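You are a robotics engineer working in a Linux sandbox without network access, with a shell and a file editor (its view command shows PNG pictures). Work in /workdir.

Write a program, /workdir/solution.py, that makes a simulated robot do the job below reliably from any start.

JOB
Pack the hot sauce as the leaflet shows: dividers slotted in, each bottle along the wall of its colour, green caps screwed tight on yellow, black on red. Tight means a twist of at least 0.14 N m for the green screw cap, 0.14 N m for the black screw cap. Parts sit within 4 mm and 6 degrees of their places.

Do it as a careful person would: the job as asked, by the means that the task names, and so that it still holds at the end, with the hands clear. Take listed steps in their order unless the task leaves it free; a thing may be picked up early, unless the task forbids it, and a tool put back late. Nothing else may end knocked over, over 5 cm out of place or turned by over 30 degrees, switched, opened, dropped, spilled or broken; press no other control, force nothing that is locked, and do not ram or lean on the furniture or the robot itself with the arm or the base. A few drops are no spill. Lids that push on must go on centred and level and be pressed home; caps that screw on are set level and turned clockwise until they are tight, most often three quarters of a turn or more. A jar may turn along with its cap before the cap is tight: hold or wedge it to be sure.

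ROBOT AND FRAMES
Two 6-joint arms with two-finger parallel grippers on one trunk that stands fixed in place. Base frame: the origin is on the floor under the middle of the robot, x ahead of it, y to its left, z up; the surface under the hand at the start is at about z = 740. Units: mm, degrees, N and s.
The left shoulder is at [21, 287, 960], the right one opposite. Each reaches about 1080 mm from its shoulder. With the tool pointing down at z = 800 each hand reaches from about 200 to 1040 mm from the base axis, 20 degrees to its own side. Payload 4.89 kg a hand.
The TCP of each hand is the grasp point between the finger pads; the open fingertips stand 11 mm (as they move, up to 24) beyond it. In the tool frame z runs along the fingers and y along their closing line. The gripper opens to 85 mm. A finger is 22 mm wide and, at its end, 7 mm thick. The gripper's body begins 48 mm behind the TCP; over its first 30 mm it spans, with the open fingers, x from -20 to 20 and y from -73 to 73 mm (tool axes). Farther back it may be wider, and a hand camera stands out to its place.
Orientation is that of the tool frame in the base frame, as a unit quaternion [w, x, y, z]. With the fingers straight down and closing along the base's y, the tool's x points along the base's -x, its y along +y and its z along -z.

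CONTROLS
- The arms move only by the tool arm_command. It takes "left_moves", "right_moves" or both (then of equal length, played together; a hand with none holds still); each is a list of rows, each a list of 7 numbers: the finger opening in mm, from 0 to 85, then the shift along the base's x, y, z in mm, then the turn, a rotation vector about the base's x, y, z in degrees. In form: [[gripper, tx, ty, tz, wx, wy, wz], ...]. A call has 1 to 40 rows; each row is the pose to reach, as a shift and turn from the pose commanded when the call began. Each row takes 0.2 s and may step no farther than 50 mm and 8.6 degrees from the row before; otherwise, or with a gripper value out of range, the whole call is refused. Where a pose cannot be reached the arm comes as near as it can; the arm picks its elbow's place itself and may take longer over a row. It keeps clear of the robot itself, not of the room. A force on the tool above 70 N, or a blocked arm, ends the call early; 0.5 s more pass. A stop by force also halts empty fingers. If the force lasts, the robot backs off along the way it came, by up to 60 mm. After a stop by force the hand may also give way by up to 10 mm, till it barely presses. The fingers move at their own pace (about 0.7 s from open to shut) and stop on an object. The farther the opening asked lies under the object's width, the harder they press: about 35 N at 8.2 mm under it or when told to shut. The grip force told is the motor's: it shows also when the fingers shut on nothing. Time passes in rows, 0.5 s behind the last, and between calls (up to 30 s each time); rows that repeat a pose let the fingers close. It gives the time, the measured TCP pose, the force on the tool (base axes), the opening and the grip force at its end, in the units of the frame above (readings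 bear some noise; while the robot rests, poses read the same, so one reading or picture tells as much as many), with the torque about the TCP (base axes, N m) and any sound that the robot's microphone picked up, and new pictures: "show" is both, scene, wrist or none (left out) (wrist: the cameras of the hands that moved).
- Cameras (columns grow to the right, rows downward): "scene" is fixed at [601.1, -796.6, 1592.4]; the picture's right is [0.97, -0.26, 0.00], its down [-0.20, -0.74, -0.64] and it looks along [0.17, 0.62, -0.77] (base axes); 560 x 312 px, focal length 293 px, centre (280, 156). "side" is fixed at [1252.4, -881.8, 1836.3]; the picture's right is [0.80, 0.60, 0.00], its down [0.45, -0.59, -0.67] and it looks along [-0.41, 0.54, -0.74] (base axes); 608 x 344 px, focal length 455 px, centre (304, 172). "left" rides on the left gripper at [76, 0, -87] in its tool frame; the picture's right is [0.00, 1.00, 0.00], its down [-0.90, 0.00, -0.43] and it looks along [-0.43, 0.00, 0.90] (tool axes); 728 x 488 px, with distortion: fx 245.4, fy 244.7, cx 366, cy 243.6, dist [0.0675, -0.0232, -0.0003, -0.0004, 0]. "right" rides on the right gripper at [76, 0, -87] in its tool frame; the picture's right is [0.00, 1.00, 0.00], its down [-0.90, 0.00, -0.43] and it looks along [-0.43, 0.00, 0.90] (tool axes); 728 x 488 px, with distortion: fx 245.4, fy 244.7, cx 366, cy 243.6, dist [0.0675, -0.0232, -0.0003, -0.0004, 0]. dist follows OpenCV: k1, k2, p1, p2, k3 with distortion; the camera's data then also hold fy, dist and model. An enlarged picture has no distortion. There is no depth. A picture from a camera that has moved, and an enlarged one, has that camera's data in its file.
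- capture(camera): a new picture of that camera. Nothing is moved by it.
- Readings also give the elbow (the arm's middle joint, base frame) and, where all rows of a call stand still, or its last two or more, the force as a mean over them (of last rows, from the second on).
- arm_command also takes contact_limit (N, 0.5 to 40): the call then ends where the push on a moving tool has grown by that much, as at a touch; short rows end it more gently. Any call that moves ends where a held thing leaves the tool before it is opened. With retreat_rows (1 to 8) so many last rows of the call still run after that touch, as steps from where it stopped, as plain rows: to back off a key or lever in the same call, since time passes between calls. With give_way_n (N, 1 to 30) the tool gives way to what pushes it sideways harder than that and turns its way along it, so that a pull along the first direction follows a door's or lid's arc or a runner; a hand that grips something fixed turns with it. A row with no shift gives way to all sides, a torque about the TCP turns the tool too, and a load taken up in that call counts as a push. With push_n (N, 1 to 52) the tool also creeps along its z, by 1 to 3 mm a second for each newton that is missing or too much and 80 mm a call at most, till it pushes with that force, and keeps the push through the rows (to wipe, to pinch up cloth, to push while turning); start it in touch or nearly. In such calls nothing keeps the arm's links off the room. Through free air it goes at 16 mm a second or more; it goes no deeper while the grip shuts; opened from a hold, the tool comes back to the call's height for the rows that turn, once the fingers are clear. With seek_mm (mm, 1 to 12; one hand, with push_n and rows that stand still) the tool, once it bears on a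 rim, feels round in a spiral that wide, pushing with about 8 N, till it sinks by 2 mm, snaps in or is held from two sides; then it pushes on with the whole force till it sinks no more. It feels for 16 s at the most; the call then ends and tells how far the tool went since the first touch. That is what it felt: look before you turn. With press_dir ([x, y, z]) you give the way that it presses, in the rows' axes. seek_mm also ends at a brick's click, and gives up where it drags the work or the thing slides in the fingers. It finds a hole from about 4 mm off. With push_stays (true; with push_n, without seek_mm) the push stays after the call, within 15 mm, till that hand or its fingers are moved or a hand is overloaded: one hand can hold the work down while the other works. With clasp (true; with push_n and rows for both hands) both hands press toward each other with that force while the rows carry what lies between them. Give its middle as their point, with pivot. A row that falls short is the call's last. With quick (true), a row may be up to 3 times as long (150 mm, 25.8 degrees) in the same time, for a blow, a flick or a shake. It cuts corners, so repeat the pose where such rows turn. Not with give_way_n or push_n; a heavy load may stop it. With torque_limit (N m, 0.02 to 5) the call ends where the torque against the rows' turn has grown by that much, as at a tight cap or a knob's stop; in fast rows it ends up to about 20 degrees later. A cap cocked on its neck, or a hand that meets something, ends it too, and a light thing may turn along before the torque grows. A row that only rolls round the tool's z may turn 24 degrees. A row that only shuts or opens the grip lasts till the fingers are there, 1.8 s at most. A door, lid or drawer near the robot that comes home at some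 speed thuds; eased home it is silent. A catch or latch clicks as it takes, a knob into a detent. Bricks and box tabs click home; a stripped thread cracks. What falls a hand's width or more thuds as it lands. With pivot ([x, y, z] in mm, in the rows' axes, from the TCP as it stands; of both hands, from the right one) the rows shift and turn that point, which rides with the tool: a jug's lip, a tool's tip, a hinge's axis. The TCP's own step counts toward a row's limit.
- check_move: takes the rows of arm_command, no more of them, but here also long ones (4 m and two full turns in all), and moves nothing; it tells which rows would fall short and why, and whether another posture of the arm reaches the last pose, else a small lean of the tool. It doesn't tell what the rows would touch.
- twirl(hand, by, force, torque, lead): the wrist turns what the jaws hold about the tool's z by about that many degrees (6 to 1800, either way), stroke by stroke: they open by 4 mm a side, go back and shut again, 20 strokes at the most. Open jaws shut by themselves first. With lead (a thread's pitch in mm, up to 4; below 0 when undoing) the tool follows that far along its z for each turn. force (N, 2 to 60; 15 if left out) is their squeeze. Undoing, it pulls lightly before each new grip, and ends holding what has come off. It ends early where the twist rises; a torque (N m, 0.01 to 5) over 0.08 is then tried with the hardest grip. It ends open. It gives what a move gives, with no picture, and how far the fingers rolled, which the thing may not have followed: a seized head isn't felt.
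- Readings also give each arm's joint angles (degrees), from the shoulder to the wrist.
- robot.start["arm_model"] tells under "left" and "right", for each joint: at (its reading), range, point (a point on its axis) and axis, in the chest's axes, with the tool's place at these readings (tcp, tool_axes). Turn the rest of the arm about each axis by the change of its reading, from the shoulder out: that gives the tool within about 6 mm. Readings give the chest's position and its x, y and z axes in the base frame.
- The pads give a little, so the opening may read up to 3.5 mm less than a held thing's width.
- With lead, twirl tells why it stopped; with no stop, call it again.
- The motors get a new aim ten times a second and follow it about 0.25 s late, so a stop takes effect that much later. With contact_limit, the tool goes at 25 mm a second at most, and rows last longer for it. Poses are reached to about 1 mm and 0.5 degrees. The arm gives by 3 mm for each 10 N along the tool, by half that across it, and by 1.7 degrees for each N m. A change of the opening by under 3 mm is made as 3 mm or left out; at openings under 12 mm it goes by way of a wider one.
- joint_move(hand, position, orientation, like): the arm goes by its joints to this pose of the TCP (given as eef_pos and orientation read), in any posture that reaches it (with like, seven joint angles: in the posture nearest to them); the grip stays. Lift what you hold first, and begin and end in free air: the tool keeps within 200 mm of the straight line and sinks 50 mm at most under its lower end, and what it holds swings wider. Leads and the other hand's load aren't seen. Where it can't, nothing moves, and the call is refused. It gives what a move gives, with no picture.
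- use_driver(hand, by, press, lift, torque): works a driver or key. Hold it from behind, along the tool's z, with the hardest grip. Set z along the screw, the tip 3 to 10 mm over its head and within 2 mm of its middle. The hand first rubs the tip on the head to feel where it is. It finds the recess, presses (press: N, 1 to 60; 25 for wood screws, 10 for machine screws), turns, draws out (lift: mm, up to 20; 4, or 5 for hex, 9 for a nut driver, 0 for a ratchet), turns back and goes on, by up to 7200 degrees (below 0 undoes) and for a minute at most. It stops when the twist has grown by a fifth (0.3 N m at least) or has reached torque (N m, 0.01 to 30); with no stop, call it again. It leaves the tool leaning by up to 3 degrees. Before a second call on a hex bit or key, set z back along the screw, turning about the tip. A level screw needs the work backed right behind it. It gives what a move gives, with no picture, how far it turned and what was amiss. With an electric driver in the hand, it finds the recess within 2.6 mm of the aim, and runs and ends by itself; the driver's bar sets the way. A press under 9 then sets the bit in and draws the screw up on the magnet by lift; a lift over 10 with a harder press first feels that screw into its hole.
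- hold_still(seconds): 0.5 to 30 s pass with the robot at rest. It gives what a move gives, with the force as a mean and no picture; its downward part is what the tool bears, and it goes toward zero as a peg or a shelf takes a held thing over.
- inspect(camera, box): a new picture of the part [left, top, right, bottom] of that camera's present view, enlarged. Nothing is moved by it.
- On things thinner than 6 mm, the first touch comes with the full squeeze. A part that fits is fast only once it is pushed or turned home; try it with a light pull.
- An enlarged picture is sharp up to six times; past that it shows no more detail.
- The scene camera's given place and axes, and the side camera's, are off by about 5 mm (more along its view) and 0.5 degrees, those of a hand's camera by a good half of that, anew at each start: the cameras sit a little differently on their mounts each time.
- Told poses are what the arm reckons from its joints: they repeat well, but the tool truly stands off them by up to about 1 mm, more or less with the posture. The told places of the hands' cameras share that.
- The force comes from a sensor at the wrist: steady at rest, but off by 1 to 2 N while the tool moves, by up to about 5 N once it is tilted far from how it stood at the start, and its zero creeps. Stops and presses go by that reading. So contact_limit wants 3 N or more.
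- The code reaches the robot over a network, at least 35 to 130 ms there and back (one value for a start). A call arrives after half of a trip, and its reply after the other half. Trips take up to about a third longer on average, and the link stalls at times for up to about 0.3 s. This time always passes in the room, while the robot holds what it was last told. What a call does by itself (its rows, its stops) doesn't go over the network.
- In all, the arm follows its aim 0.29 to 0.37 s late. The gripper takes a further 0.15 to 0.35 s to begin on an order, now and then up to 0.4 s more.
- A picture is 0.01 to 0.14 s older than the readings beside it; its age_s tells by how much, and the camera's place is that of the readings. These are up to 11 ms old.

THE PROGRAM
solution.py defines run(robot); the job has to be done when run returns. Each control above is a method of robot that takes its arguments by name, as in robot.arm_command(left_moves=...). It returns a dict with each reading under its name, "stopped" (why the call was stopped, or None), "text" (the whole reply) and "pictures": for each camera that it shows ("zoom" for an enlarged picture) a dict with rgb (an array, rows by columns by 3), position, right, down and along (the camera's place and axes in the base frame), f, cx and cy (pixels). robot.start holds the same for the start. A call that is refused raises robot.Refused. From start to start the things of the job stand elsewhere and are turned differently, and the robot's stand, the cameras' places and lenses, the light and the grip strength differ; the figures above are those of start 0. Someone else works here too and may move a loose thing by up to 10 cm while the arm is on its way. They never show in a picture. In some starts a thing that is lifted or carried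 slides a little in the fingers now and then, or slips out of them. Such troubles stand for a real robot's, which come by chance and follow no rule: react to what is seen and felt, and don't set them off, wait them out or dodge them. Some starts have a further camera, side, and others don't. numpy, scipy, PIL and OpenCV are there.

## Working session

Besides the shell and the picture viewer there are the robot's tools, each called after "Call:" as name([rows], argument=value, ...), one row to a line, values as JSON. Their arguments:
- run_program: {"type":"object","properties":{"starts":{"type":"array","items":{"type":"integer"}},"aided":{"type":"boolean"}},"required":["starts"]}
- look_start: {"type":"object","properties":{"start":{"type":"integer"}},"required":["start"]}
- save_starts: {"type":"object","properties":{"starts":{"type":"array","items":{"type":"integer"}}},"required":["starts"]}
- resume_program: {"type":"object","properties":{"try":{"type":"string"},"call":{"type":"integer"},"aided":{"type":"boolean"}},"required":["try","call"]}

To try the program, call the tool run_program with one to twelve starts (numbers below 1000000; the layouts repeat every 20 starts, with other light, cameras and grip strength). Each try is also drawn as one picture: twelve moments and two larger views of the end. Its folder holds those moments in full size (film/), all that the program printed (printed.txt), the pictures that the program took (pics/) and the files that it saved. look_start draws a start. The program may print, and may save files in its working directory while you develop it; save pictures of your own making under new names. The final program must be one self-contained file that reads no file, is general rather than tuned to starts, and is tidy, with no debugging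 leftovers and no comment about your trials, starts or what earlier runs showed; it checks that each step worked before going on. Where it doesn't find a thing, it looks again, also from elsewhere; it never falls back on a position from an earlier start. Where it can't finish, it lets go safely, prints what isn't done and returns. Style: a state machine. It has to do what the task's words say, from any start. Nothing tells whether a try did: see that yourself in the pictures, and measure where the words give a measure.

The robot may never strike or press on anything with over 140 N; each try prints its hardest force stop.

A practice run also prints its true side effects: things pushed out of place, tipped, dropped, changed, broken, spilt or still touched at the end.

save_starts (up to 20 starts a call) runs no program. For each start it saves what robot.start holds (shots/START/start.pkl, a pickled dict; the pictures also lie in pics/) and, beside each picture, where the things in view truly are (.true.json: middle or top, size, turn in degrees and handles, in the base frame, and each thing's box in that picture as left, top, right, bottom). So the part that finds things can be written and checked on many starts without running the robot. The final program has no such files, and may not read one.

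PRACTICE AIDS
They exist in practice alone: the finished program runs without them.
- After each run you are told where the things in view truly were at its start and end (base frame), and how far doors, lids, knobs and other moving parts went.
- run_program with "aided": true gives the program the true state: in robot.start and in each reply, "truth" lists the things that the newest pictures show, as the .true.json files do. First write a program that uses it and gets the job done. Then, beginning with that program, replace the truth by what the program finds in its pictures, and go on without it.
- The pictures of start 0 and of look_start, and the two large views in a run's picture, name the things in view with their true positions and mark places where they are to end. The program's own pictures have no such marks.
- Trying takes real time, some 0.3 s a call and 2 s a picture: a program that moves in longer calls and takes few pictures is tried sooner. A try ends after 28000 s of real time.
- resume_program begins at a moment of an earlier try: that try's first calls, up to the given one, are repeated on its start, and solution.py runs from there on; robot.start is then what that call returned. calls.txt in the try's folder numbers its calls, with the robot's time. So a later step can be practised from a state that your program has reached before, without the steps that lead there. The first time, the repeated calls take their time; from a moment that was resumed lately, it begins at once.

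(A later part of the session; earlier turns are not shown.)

```bash
cd /workdir && grep -v '^ *TRUTH' runs/011_start6/printed.txt | cut -c1-175 | sed -n '8,42p'
```

```text
r [417.  -5. 790.] at [417.0, -4.7, 789.6] F [-0.1, -0.1, 0.7] T [0.01, -0.02, 0.01] op 44.8 0.0 j6 35.1 t 193.1 
r [417.   -5.  766.6] at [417.4, -4.5, 767.0] F [-0.3, -0.1, 0.6] T [0.01, -0.05, 0.01] op 44.8 0.0 j6 35.1 t 194.2 
r [417.   -5.  766.6] at [417.4, -4.6, 767.0] F [-0.5, -0.2, 0.1] T [0.03, -0.08, 0.02] op 29.0 40.6 j6 35.1 t 195.9 
r [417.  -5. 960.] at [416.7, -5.0, 959.7] F [0.3, -0.2, -0.6] T [0.03, 0.04, -0.01] op 29.0 40.9 j6 35.1 t 197.6 
r [584. -37. 960.] at [584.1, -36.9, 959.6] F [-0.4, 0.1, 0.1] T [-0.03, -0.06, 0.0] op 29.0 40.5 j6 -145.7 t 203.1 
[583.0, -37.0]
r [583. -37. 920.] at [582.5, -36.8, 920.3] F [0.1, -0.1, 0.1] T [0.01, 0.01, 0.01] op 29.0 40.6 j6 -145.6 t 204.7 
   ## before B [583.0, -37.0, 817.0] -36.0 0 C [583.0, -37.0, 902.0] 43.0 0 [893.0, 910.0] rel 79.0 K [594.0, 20.0, 777.0] 106.0
r [583. -37. 895.] at [582.6, -36.6, 904.6] F [-0.6, -0.6, 1.1] T [0.07, -0.04, 0.01] op 29.0 40.5 j6 -145.6 t 207.3 stopped in row 10 (right hand): the force on the tool chan
r [582.6 -36.6 904.6] at [582.9, -37.1, 901.9] F [-2.1, -0.3, 11.0] T [-0.15, 0.08, 0.03] op 29.0 40.6 j6 153.9 t 211.2 
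   ## first B [584.0, -36.0, 817.0] -37.0 0 C [584.0, -36.0, 884.0] 103.0 0 [875.0, 892.0] rel 140.0 K [594.0, 20.0, 777.0] 106.0
r [582.9 -37.1 901.9] at [583.1, -36.9, 902.1] F [0.0, -0.1, 0.2] T [0.01, 0.0, 0.01] op 38.1 0.0 j6 154.2 t 213.2 
r [582.9 -37.1 930. ] at [583.3, -37.1, 924.9] F [-0.1, 0.2, 0.0] T [-0.03, -0.02, -0.01] op 38.1 0.0 j6 154.2 t 214.1 
r still at [583.4, -37.0, 924.8] F [0.1, -0.3, -0.2] T [0.04, 0.02, -0.01] op 38.1 0.0 j6 154.2 t 215.4 
r [583.4 -37.  924.8] at [583.3, -36.2, 924.9] F [-0.4, -0.1, 0.1] T [0.01, -0.07, -0.02] op 38.1 0.1 j6 -145.7 t 219.1 
r [583. -37. 901.] at [582.6, -36.6, 900.9] F [-0.1, -0.1, 0.3] T [0.02, -0.04, 0.01] op 38.1 0.1 j6 -145.5 t 220.1 
r [583. -37. 901.] at [582.6, -36.6, 901.0] F [0.0, 0.4, 0.2] T [-0.03, -0.02, 0.01] op 29.7 40.1 j6 -145.5 t 221.6 
r [583. -37. 901.] at [582.9, -36.2, 899.0] F [-0.2, 0.7, 1.8] T [0.1, 0.0, -0.02] op 29.7 40.6 j6 77.6 t 227.2 stopped in row 19 (right hand): the torque grew by the amount a
   ## second B [583.0, -35.0, 817.0] -37.0 0 C [583.0, -35.0, 882.0] -120.0 0 [873.0, 890.0] rel -83.0 K [594.0, 20.0, 777.0] 106.0
r [582.9 -36.2 899. ] at [583.8, -36.9, 899.0] F [0.2, 0.3, 0.1] T [-0.05, 0.03, 0.01] op 38.5 0.0 j6 77.4 t 228.5 
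r [582.9 -36.2 930. ] at [583.6, -36.2, 929.8] F [-0.3, -0.8, -0.1] T [0.11, -0.05, 0.0] op 38.5 0.1 j6 77.5 t 229.4 
r still at [583.5, -36.1, 929.6] F [0.1, -0.9, -0.2] T [0.13, 0.0, 0.0] op 38.5 0.1 j6 77.5 t 230.5 
r [583.5 -36.1 929.6] at [583.7, -36.1, 929.4] F [-0.1, -0.1, -0.4] T [0.01, -0.01, 0.0] op 38.5 0.1 j6 -100.2 t 234.2 
r [583. -35. 901.] at [583.4, -35.4, 901.2] F [-0.3, -0.3, 0.2] T [0.06, -0.04, 0.0] op 38.5 0.1 j6 -100.0 t 235.3 
r [583. -35. 901.] at [583.4, -35.4, 901.4] F [-0.3, -0.1, 0.4] T [0.0, -0.04, 0.01] op 29.7 40.7 j6 -100.0 t 237.0 
r [583. -35. 892.] at [584.2, -35.0, 900.9] F [-2.5, -1.1, 18.9] T [-0.09, 0.16, 0.02] op 29.7 40.4 j6 -100.0 t 238.5 
r [583. -35. 892.] at [584.1, -35.3, 900.9] F [0.0, 0.0, 19.5] T [-0.06, 0.01, 0.09] op 29.7 40.8 j6 -0.1 t 244.4 
   ## lim 0.2 lat 0 B [585.0, -35.0, 817.0] -133.0 0 C [584.0, -35.0, 882.0] 140.0 0 [873.0, 890.0] rel -87.0 K [595.0, 20.0, 777.0] 106.0
r [583. -35. 892.] at [583.9, -35.4, 901.2] F [0.4, -0.4, -0.5] T [0.06, 0.05, 0.0] op 38.5 0.0 j6 0.1 t 246.8 
r [583. -35. 930.] at [583.1, -35.2, 929.7] F [0.3, 0.0, -0.6] T [0.0, 0.03, 0.0] op 38.5 0.0 j6 0.1 t 247.7 
r still at [583.0, -35.3, 929.6] F [0.5, 0.1, -0.5] T [-0.02, 0.06, 0.0] op 38.5 0.1 j6 0.1 t 248.8 
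r [583.  -35.3 929.6] at [583.0, -35.3, 929.8] F [-0.3, 0.0, -0.3] T [0.0, -0.05, 0.0] op 38.5 0.1 j6 -100.1 t 252.5 
r [585. -35. 901.] at [584.6, -34.9, 901.7] F [-0.6, -0.4, 0.2] T [0.06, -0.08, 0.01] op 38.5 0.0 j6 -100.0 t 253.6 
r [585. -35. 901.] at [584.7, -34.8, 901.8] F [0.0, 0.0, 0.5] T [0.02, -0.03, 0.01] op 29.7 40.8 j6 -100.0 t 254.9 
r [586.9 -31.5 892. ] at [586.8, -32.3, 901.4] F [-3.3, -3.2, 20.3] T [-0.17, 0.2, 0.0] op 29.7 40.0 j6 -99.7 t 256.4 
```

```bash
cd /workdir && ls
```

```text
aid_base.py
calib.pkl
collect.py
ds.py
lib0.py
mont.py
pics
runs
shots
solution.py
src
start0
t1.py
t2.py
t3.py
t4.py
t5.py
t6.py
t7.py
t_col.py
truth_all.py
tv.py
v
```

```bash
cd /workdir && cat src/a_base.py src/b_see.py
```

```text
"""Packs the hot sauce: dividers into the carton, bottles into the cells, caps screwed tight.

Lengths are in mm, angles in degrees, forces in N, all in the robot's base frame.
"""
import cv2
import numpy as np
from scipy import ndimage
from scipy.spatial.transform import Rotation

HANDS = ("left", "right")
UP = np.array([0.0, 0.0, 1.0])
DOWN = np.diag([-1.0, 1.0, -1.0])
TABLE = 740.0

CARTON = np.array([166.0, 115.0, 68.0])
CARTON_FLOOR = 4.0
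CELL = 51.0
DIVIDER_LENGTH = {"long": 158.0, "short": 107.0}
DIVIDER_HEIGHT, DIVIDER_THICKNESS = 64.0, 3.0
BOTTLE_HEIGHT, BOTTLE_RADIUS = 140.0, 22.5
CAP_HEIGHT, CAP_RADIUS = 17.0, 15.0
CAP_FOR = {"red": "black", "yellow": "green"}


def turn(vector):
    """The rotation matrix of a rotation vector."""
    return Rotation.from_rotvec(vector, degrees=True).as_matrix()


def turn_vector(matrix):
    return Rotation.from_matrix(matrix).as_rotvec(degrees=True)


def yawed(angle):
    return turn(UP * angle)


def heading(vector):
    return np.degrees(np.arctan2(vector[1], vector[0]))


def wrap(angle, period=360.0):
    return (angle + period / 2) % period - period / 2


def unit(vector):
    return vector / max(np.linalg.norm(vector), 1e-9)


def angle_between(a, b):
    return np.degrees(np.arccos(np.clip(unit(a) @ unit(b), -1, 1)))


def at_height(point, z):
    return np.array([point[0], point[1], z], float)


def apart(a, b):
    """The distance of two points as seen from above."""
    return np.hypot(a[0] - b[0], a[1] - b[1])


def lattice(xs, ys, zs):
    return np.stack(np.meshgrid(xs, ys, zs, indexing="ij"), -1).reshape(-1, 3).astype(float)


def corners(size):
    return lattice(*[(-s / 2, s / 2) for s in size])


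def rings(*radius_and_height, count=36):
    a = np.linspace(0, 2 * np.pi, count, endpoint=False)
    return np.vstack([np.c_[r * np.cos(a), r * np.sin(a), np.full(count, z)]
                      for r, z in radius_and_height])


# Convex shapes about each thing's middle.
CARTON_SHAPE = corners(CARTON)
BOTTLE_BODY = rings((22.5, -70), (22.5, 15), (19.5, 33), (13, 48), count=24)
BOTTLE_SHAPE = np.vstack([BOTTLE_BODY, rings((11.5, 70), count=24)])
FOIL_SHAPE = rings((8.27, 70.0))
CAP_SHAPE = rings((14.85, -8.5), (14.7, 7.5), (13.8, 8.5))
DIVIDER_SHAPE = {size: corners((length, DIVIDER_THICKNESS, DIVIDER_HEIGHT))
                 for size, length in DIVIDER_LENGTH.items()}


class Pose:
    """A place and axes (the columns of a matrix)."""

    def __init__(self, place, axes=np.eye(3)):
        self.place, self.axes = np.array(place, float), np.array(axes, float)

    def __call__(self, points):
        return np.asarray(points, float) @ self.axes.T + self.place

    def __mul__(self, other):
        return Pose(self(other.place), self.axes @ other.axes)

    def inverse(self):
        return Pose(-self.place @ self.axes, self.axes.T)

    def local(self, points):
        return (np.asarray(points, float) - self.place) @ self.axes

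    def moved(self, shift, rotation=(0, 0, 0)):
        return Pose(self.place + shift, turn(rotation) @ self.axes)

    def at(self, z):
        return Pose(at_height(self.place, z), self.axes)

    @property
    def yaw(self):
        return heading(self.axes[:, 0])

    @property
    def tilt(self):
        return angle_between(self.axes[:, 2], UP)


# ---------------------------------------------------------------- pictures

WARM, COOL = np.array([1.0, 0.0, -1.0]), np.array([-1.0, 0.0, 1.0])
GREEN, DARK, PALE = np.array([-1.0, 1.0, 0.0]), np.full(3, -0.5), np.array([1.5, 0.0, -0.75])


class Camera:
    """What is learnt about a hand's camera: its colour cast and how it sits on its mount."""

    def __init__(self):
        self.tint = np.ones(3)
        self.mount = np.zeros(6)


class View:
    """A picture of a hand's camera."""

    def __init__(self, picture, camera, opening):
        self.camera, self.opening = camera, opening
        self.raw = np.asarray(picture["rgb"])[..., :3]
        axes = np.stack([picture[k] for k in ("right", "down", "along")], 1)
        self.told = Pose(picture["position"], Rotation.from_matrix(axes).as_matrix())
        self.focal = np.array([picture["f"], picture.get("fy", picture["f"])], float)
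        self.centre = np.array([picture["cx"], picture["cy"]], float)
        self.radial = np.array(picture.get("dist", (0, 0))[:2], float)
        self.size = np.array(self.raw.shape[1::-1])
        self._rgb = None

    @property
    def eye(self):
        return self.told * Pose(self.camera.mount[:3], turn(self.camera.mount[3:]))

    @property
    def rgb(self):
        """The picture without its colour cast, scaled so that the table is near 1."""
        if self._rgb is None:
            rgb = cv2.GaussianBlur(self.raw.astype(np.float32), (0, 0), 0.7)
            self._rgb = rgb / np.float32(self.camera.tint)
        return self._rgb

    def rays(self, points):
        local = self.eye.local(points)
        return local[..., :2] / np.maximum(local[..., 2:], 1.0)

    def to_pixels(self, rays):
        square = np.minimum((rays ** 2).sum(-1, keepdims=True), 2.9)
        bend = 1 + square * (self.radial[0] + square * self.radial[1])
        return rays * bend * self.focal + self.centre

    def pixels(self, points):
        return self.to_pixels(self.rays(points))

    def shows(self, rays):
        """Which rays lie in the picture and pass the gripper."""
        pixels, across, down = self.to_pixels(rays), np.abs(rays[..., 0]), rays[..., 1]
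        inside = ((pixels > 1) & (pixels < self.size - 2)).all(-1) & ((rays ** 2).sum(-1) < 2.9)
        before_fingers = down < 0.04 + 0.55 * np.maximum(0, across - 0.45)
        between_fingers = (across < (self.opening / 2 - 4) / 128) & (down < 0.55)
        return inside & (before_fingers | between_fingers)

    def sample(self, image, pixels):
        pixels = np.float32(pixels)
        return cv2.remap(image, pixels[..., 0], pixels[..., 1], cv2.INTER_LINEAR,
                         borderMode=cv2.BORDER_REPLICATE)

    def colours(self, points):
        """The colours at points of the room, and which of the points are in sight."""
        rays = self.rays(points)
        shape = rays.shape[:-1]
        pixels = self.to_pixels(rays).reshape(shape[0], -1, 2)
        return self.sample(self.rgb, pixels).reshape(*shape, 3), self.shows(rays)

    def beside(self, solids):
        """A picture that is 0 where one of the convex solids shows, else 1."""
        free = np.ones(self.raw.shape[:2], np.uint8)
        for solid in solids:
            pixels = np.clip(self.pixels(solid), -3000, 3000)
            cv2.fillConvexPoly(free, cv2.convexHull(np.int32(np.round(pixels))), 0)
        return np.float32(cv2.erode(free, np.ones((5, 5), np.uint8)))


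def has_colour(rgb, colour):
    r, g, b = rgb[..., 0], rgb[..., 1], rgb[..., 2]
    if colour == "red":
        return (r > 0.3) & (g < 0.5 * r) & (b < 0.5 * r)
    if colour == "yellow":
        return (r > 0.4) & (g > 0.55 * r) & (g < 0.95 * r) & (b < 0.33 * r)
    if colour == "green":
        return (g > 0.2) & (g > 1.35 * r) & (g > 1.2 * b)
    if colour == "tan":
        return (r > 0.4) & (g > 0.6 * r) & (g < 0.95 * r) & (b > 0.33 * r) & (b < 0.8 * r)
    spread = rgb.max(-1) - rgb.min(-1)
    return spread < 0.25 * rgb.max(-1) + 0.03


class Outline:
    """Where a view shows the edge of a convex shape, searched near where it is expected."""

    def __init__(self, view, free, shape, pose, cue, reach):
        points = pose(shape)
        rays = view.rays(points)
        order = cv2.convexHull(np.float32(rays), returnPoints=False)[:, 0]
        spacing = max(np.ptp(shape, axis=0).max() / 40, 1.5)
        own, along = [], []
        for a, b in zip(shape[order], shape[np.roll(order, -1)]):
            length = np.linalg.norm(b - a)
            count = max(round(length / spacing), 3 if length > 2.9 else 1)
            own += [a + (b - a) * (k + 1) / (count + 1) for k in range(count)]
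            along += [unit(b - a)] * count
        own, along = np.array(own), np.array(along)
        rays = view.rays(pose(own))
        keep = view.shows(rays) & (view.sample(free, view.to_pixels(rays)[None])[0] > 0.5)
        self.view, self.own, self.share = view, own[keep], keep.mean()
        if not keep.any():
            return
        pixels = view.pixels(pose(self.own))
        tangent = view.pixels(pose(self.own + 0.5 * along[keep])) - pixels
        tangent /= np.linalg.norm(tangent, axis=1, keepdims=True) + 1e-9
        self.normal = np.c_[tangent[:, 1], -tangent[:, 0]]
        self.scale = view.eye.local(pose(self.own))[:, 2] / view.focal[0]
        half = int(np.clip(reach / np.median(self.scale), 2, 60)) + 2
        steps = np.arange(-half, half + 1)
        line = pixels[:, None] + steps[:, None] * self.normal[:, None]
        level = sum(view.sample(view.rgb, line + k * tangent[:, None]) for k in (-1, 0, 1)) @ cue / 3
        fall = level[:, :-2] - level[:, 2:]
        steep = ndimage.gaussian_filter1d(np.tanh(2 * level) if cue is WARM else level, 1.2, 1, 1)
        nearness = 1 - 0.4 * (steps[1:-1] / half) ** 2
        best = np.clip((-steep[:, 1:-1] * nearness).argmax(1), 1, fall.shape[1] - 2)
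        window = np.clip(best[:, None] + np.arange(-2, 3), 0, fall.shape[1] - 1)
        weight = np.maximum(np.take_along_axis(fall, window, 1), 0) ** 2 + 1e-9
        offset = (steps[1:-1][window] * weight).sum(1) / weight.sum(1)
        self.found = pixels + offset[:, None] * self.normal
        self.clear = np.sqrt(weight.max(1)) > 0.04

    def misses(self, pose):
        """How far each edge point lies from the shape's outline at this pose."""
        gap = self.view.pixels(pose(self.own)) - self.found
        return (gap * self.normal).sum(1) * self.scale * self.clear


def fit(views, shape, pose, cue, freedom, reaches, hiders=(), cameras=()):
    """Moves a convex shape until its outline lies on the edges in the views.

    freedom is how far the pose may be off in its three shifts and turns; the mounts of the
    given cameras are fitted along with it. Gives the pose and the share of outline that agrees.
    """
    spread = np.concatenate([freedom] + [[3, 3, 3, 0.4, 0.4, 0.4]] * len(cameras))
    free = np.flatnonzero(spread)
    change = np.concatenate([np.zeros(6)] + [camera.mount for camera in cameras])

    def apply(values):
        change[free] = values * spread[free]
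        for k, camera in enumerate(cameras, 1):
            camera.mount = change[6 * k:6 * k + 6].copy()
        return pose.moved(change[:3], change[3:6])

    def misses(values):
        trial = apply(values)
        return np.concatenate([outline.misses(trial) for outline in outlines])

    values, identity = change[free] / spread[free], np.eye(len(free))
    masks = [view.beside(hiders) for view in views]
    for reach in reaches:
        outlines = [Outline(*pair, shape, apply(values), cue, reach) for pair in zip(views, masks)]
        outlines = [outline for outline in outlines if len(outline.own) >= 6]
        if not outlines:
            return pose, 0.0
        noise = np.concatenate([0.3 + o.scale for o in outlines])
        base = misses(values)
        slopes = np.stack([misses(values + 0.01 * row) - base for row in identity], 1) / 0.01
        step = np.zeros(len(free))
        for tolerance in np.geomspace(reach, max(reach / 8, 0.4), 8):
            weight = 1 / (1 + ((base + slopes @ step) / tolerance) ** 2) ** 2 / noise ** 2 / 4
            weighted = slopes.T * weight
            step = -np.linalg.solve(weighted @ slopes + identity, weighted @ base + values)
        values = values + step
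    result = apply(values)
    agree = np.concatenate([o.clear & (np.abs(o.misses(result)) < 0.4 + o.scale) for o in outlines])
    return result, agree.mean()
```

```bash
cd /workdir && cat src/c_find.py
```

```text
# ---------------------------------------------------------------- finding things

class Chart:
    """Several views laid over each other on level grids, as if seen from above."""

    def __init__(self, views, centre=(680, 0), half=(450, 750), step=2.5, hiders=()):
        self.views, self.step = views, step
        self.free = [view.beside(hiders) for view in views]
        self.xs, self.ys = (np.arange(c - h, c + h, step) for c, h in zip(centre, half))

    def points(self, z):
        return lattice(self.xs, self.ys, [z]).reshape(len(self.xs), len(self.ys), 3)

    def layer(self, z, *features):
        """The mean over the views of each feature of the colours at this height."""
        points = self.points(z)
        total, count = np.zeros((len(features), *points.shape[:2]), np.float32), 0
        for view, free in zip(self.views, self.free):
            rays = view.rays(points)
            pixels = view.to_pixels(rays)
            rgb = view.sample(view.rgb, pixels)
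            seen = view.shows(rays) & (view.sample(free, pixels) > 0.5)
            total += [feature(rgb) * seen for feature in features]
            count = count + seen
        self.count = count
        return total / np.maximum(count, min(2, len(self.views))).astype(np.float32)

    def colour(self, z, *colours):
        return self.layer(z, *[lambda rgb, c=c: has_colour(rgb, c) for c in colours])

    def mean(self, image, inside, extent):
        """Averages round each cell over the offsets (x, y) for which inside holds."""
        span = np.arange(-int(extent / self.step), int(extent / self.step) + 1) * self.step
        kernel = np.float32(inside(*np.meshgrid(span, span, indexing="ij")))
        return cv2.filter2D(np.float32(image), -1, kernel / kernel.sum())

    def disc(self, image, radius, inner=-1):
        return self.mean(image, lambda x, y: (np.hypot(x, y) <= radius) & (np.hypot(x, y) > inner), radius)

    def bar(self, image, yaw, length, width, along=0.0, across=0.0):
        c, s = np.cos(np.radians(yaw)), np.sin(np.radians(yaw))

        def inside(x, y):
            edge = np.maximum(np.abs(c * x + s * y - along) - length / 2,
                              np.abs(c * y - s * x - across) - width / 2)
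            return np.clip(0.5 - edge / self.step, 0, 1)

        return self.mean(image, inside, np.hypot(abs(along) + length / 2, abs(across) + width / 2) + 3)

    def peaks(self, score, least, spacing):
        """The best cells, as (score, place, index), no two nearer than spacing."""
        score, grid, found = score.copy(), self.points(0), []
        while score.max() > least and len(found) < 12:
            index = np.unravel_index(score.argmax(), score.shape)
            found.append((score[index], grid[index], index))
            score[np.linalg.norm(grid - grid[index], axis=-1) < spacing] = -np.inf
        return found


def learn_tint(camera, views):
    """Takes the table's grey as the camera's white."""
    table = lattice(np.arange(500, 900, 8), np.arange(-500, 450, 8), [TABLE])
    camera.tint = np.median(np.vstack([view.sample(view.raw, view.pixels(table)[None])[0][
        view.shows(view.rays(table))] for view in views]), 0)


def find_board(views):
    """The leaflet's leaning board as a cloud of points, from features that views share."""
    sift, features = cv2.SIFT_create(1200), []
    for view in views:
        keys, marks = sift.detectAndCompute(cv2.cvtColor(view.raw, cv2.COLOR_RGB2GRAY), None)
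        if len(keys) < 10:
            continue
        pixels = np.array([key.pt for key in keys])
        rays = (pixels - view.centre) / view.focal
        for _ in range(10):
            rays += 0.8 * (pixels - view.to_pixels(rays)) / view.focal
        seen = view.shows(rays)
        rays = np.c_[rays, np.ones(len(rays))] @ view.eye.axes.T
        features.append((view.eye.place, (rays / np.linalg.norm(rays, axis=1)[:, None])[seen], marks[seen]))
    cloud = []
    for k, (eye_a, rays_a, marks_a) in enumerate(features):
        for eye_b, rays_b, marks_b in features[:k]:
            for pair in cv2.BFMatcher().knnMatch(marks_a, marks_b, 2):
                if len(pair) == 2 and pair[0].distance < 0.8 * pair[1].distance:
                    a, b = rays_a[pair[0].queryIdx], rays_b[pair[0].trainIdx]
                    depth, miss = np.linalg.lstsq(np.c_[a, -b], eye_b - eye_a, rcond=None)[:2]
                    if a @ b < 0.97 and miss[0] < 16 and depth.min() > 100:
                        cloud.append(eye_a + a * depth[0])
    cloud = np.array([p for p in cloud if TABLE + 10 < p[2] < TABLE + 400]).reshape(-1, 3)
    board, chance = cloud[:0], np.random.default_rng(0)
    for _ in range(500 if len(cloud) > 3 else 0):
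        a, b, c = cloud[chance.choice(len(cloud), 3, replace=False)]
        normal = unit(np.cross(b - a, c - a))
        near = cloud[np.abs((cloud - a) @ normal) < 4]
        if 0.1 < abs(normal[2]) < 0.8 and len(near) > len(board):
            board = near
    if len(board) < 40:
        return None
    normal = np.linalg.svd(board - board.mean(0), full_matrices=False)[2][2]
    level = unit(np.cross(UP, normal * np.sign(normal[2])))
    slope = np.cross(normal * np.sign(normal[2]), level)
    frame = Pose(board.mean(0), np.c_[level, slope, np.cross(level, slope)])
    low, high = np.percentile(frame.local(board), (1.5, 98.5), axis=0)
    foot = (TABLE - frame.place[2]) / slope[2]
    return frame(lattice(np.arange(low[0] - 40, high[0] + 40, 4), np.arange(foot - 3, high[1] + 45, 4), [0]))


def find_carton(views):
    """The carton's rough pose; its y axis points to the red wall."""
    chart = Chart(views, step=4.0)
    red, yellow, tan = chart.colour(TABLE + CARTON[2], "red", "yellow", "tan")
    coloured, best = red + yellow + tan, (0.25, None)
    length, width = CARTON[:2]
    for yaw in range(0, 360, 5):
        walls = np.minimum(chart.bar(red, yaw, length, 6, 0, width / 2 - 4),
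                           chart.bar(yellow, yaw, length, 6, 0, 4 - width / 2))
        ends = np.minimum(*[chart.bar(tan, yaw, 6, width - 20, k * (length / 2 - 4)) for k in (-1, 1)])
        beyond = sum(chart.bar(coloured, yaw, length, 6, 0, k * (width / 2 + 8)) for k in (-1, 1))
        score = 0.7 * walls + 0.3 * ends - 0.1 * beyond
        for value, place, _ in chart.peaks(score, best[0], np.inf):
            best = (value, Pose(at_height(place, TABLE + 3 + CARTON[2] / 2), yawed(yaw)))
    return best[1]


def find_standing_bottles(chart, colour):
    """Places where a bottle of this colour stands, best first."""
    foot, shoulder, neck, above = (chart.colour(TABLE + z, colour)[0] for z in (8, 95, 131, 175))
    score = (chart.disc(foot, 22) + chart.disc(shoulder, 21) + chart.disc(neck, 11)) / 3
    score += 0.15 - 0.2 * chart.disc(neck, 24, 16) - 0.2 * chart.disc(above, 12)
    return [(value, place) for value, place, _ in chart.peaks(score, 0.6, 45)]


def find_caps(chart, colour):
    """Places of cap-sized spots of this colour on the table, best first."""
    z = TABLE + 9
    if colour == "green":
        spot, grey = chart.colour(z, "green", "grey")
    else:
        shade, grey = chart.layer(z, lambda rgb: np.log(rgb.max(-1) + 0.03), lambda rgb: has_colour(rgb, "grey"))
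        levels = np.uint8(np.clip(180 + 60 * shade, 0, 255))
        around = (cv2.medianBlur(levels, int(40 / chart.step) * 2 + 1) - 180.0) / 60
        spot = np.clip((around - shade) / 0.8, 0, 1) * grey
    score = (chart.disc(spot, 16) - chart.disc(spot, 32, 22)) * (chart.disc(grey, 45, 25) > 0.5)
    return [(value, place) for value, place, _ in chart.peaks(score, 0.2, 30)]


def find_mouth(views, expected, radius, hiders=()):
    """The standing bottle whose foil-sealed mouth is nearest to where one is expected."""
    chart = Chart(views, expected.place, (radius + 14, radius + 14), 1.0, hiders)
    warm = chart.layer(expected.place[2] + BOTTLE_HEIGHT / 2, lambda rgb: np.tanh(3 * rgb @ WARM))[0]
    lip = np.min([chart.bar(warm, yaw, 3, 8, 10) for yaw in range(0, 360, 60)], 0)
    score = 0.5 * (lip + chart.disc(warm, 11, 8.5)) - chart.disc(warm, 7)
    for _, place, _ in sorted(chart.peaks(score, 0.15, 15), key=lambda peak: apart(peak[1], expected.place)):
        start = Pose(at_height(place, expected.place[2]))
        pose, share = fit(views, FOIL_SHAPE, start, COOL, (4, 4, 1, 0, 0, 0), (2.5, 1.2), hiders)
        if share > 0.75:
            return pose
    return None


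def top_edge(size):
    return DIVIDER_SHAPE[size][1::2]


def find_standing_dividers(views, centre, hiders=()):
    """Upright dividers near a place, as (size, pose), by their pale top edges."""
    chart = Chart(views, centre, (170, 170), 1.5, hiders)
    candidates = []
    for top in TABLE + np.array([68.0, 64.0, 82.0]):
        pale = chart.layer(top, lambda rgb: (rgb @ PALE) * has_colour(rgb, "tan"))[0]
        best, best_yaw = np.zeros_like(pale), np.zeros_like(pale)
        for yaw in range(0, 180, 2):
            ridge = chart.bar(pale, yaw, 24, 2) - np.maximum(*[chart.bar(pale, yaw, 24, 2, 0, k) for k in (-4.5, 4.5)])
            score = chart.bar(np.clip(ridge, 0, 0.5), yaw, 95, 1.5)
            best_yaw[score > best] = yaw
            best = np.maximum(best, score)
        for value, place, index in chart.peaks(best, 0.12, 25):
            candidates.append((value, Pose(at_height(place, top), yawed(best_yaw[index]))))
    found = []
    for _, line in sorted(candidates, key=lambda candidate: -candidate[0]):
        if any(abs(pose.local(line.place)[1]) < 18 and apart(pose.place, line.place) < 100 for _, pose in found):
            continue
        span = np.arange(-150.0, 151)
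        level = []
        for view in views:
            rgb, seen = view.colours(line(lattice(span, (-4.5, 0, 4.5), [0]).reshape(-1, 3, 3)))
            level.append(np.where(seen, (rgb @ PALE) * has_colour(rgb, "tan"), np.nan))
        level = np.ma.masked_invalid(level).mean(0).filled(0)
        ridge = level[:, 1] - np.maximum(level[:, 0], level[:, 2])
        ridge = np.clip(ridge / max(np.median(ridge[110:190]), 0.05), 0, 1) - 0.45
        sums = {size: np.convolve(ridge, np.ones(int(length)), "same") for size, length in DIVIDER_LENGTH.items()}
        size = max(sums, key=lambda name: sums[name].max())
        start = line * Pose([span[sums[size].argmax()], 0, -DIVIDER_HEIGHT / 2])
        pose, share = fit(views, top_edge(size), start, PALE, (3, 3, 3, 0, 0, 2), (2.5, 1.5), hiders)
        if share > 0.6:
            found.append((size, pose))
    return found
```

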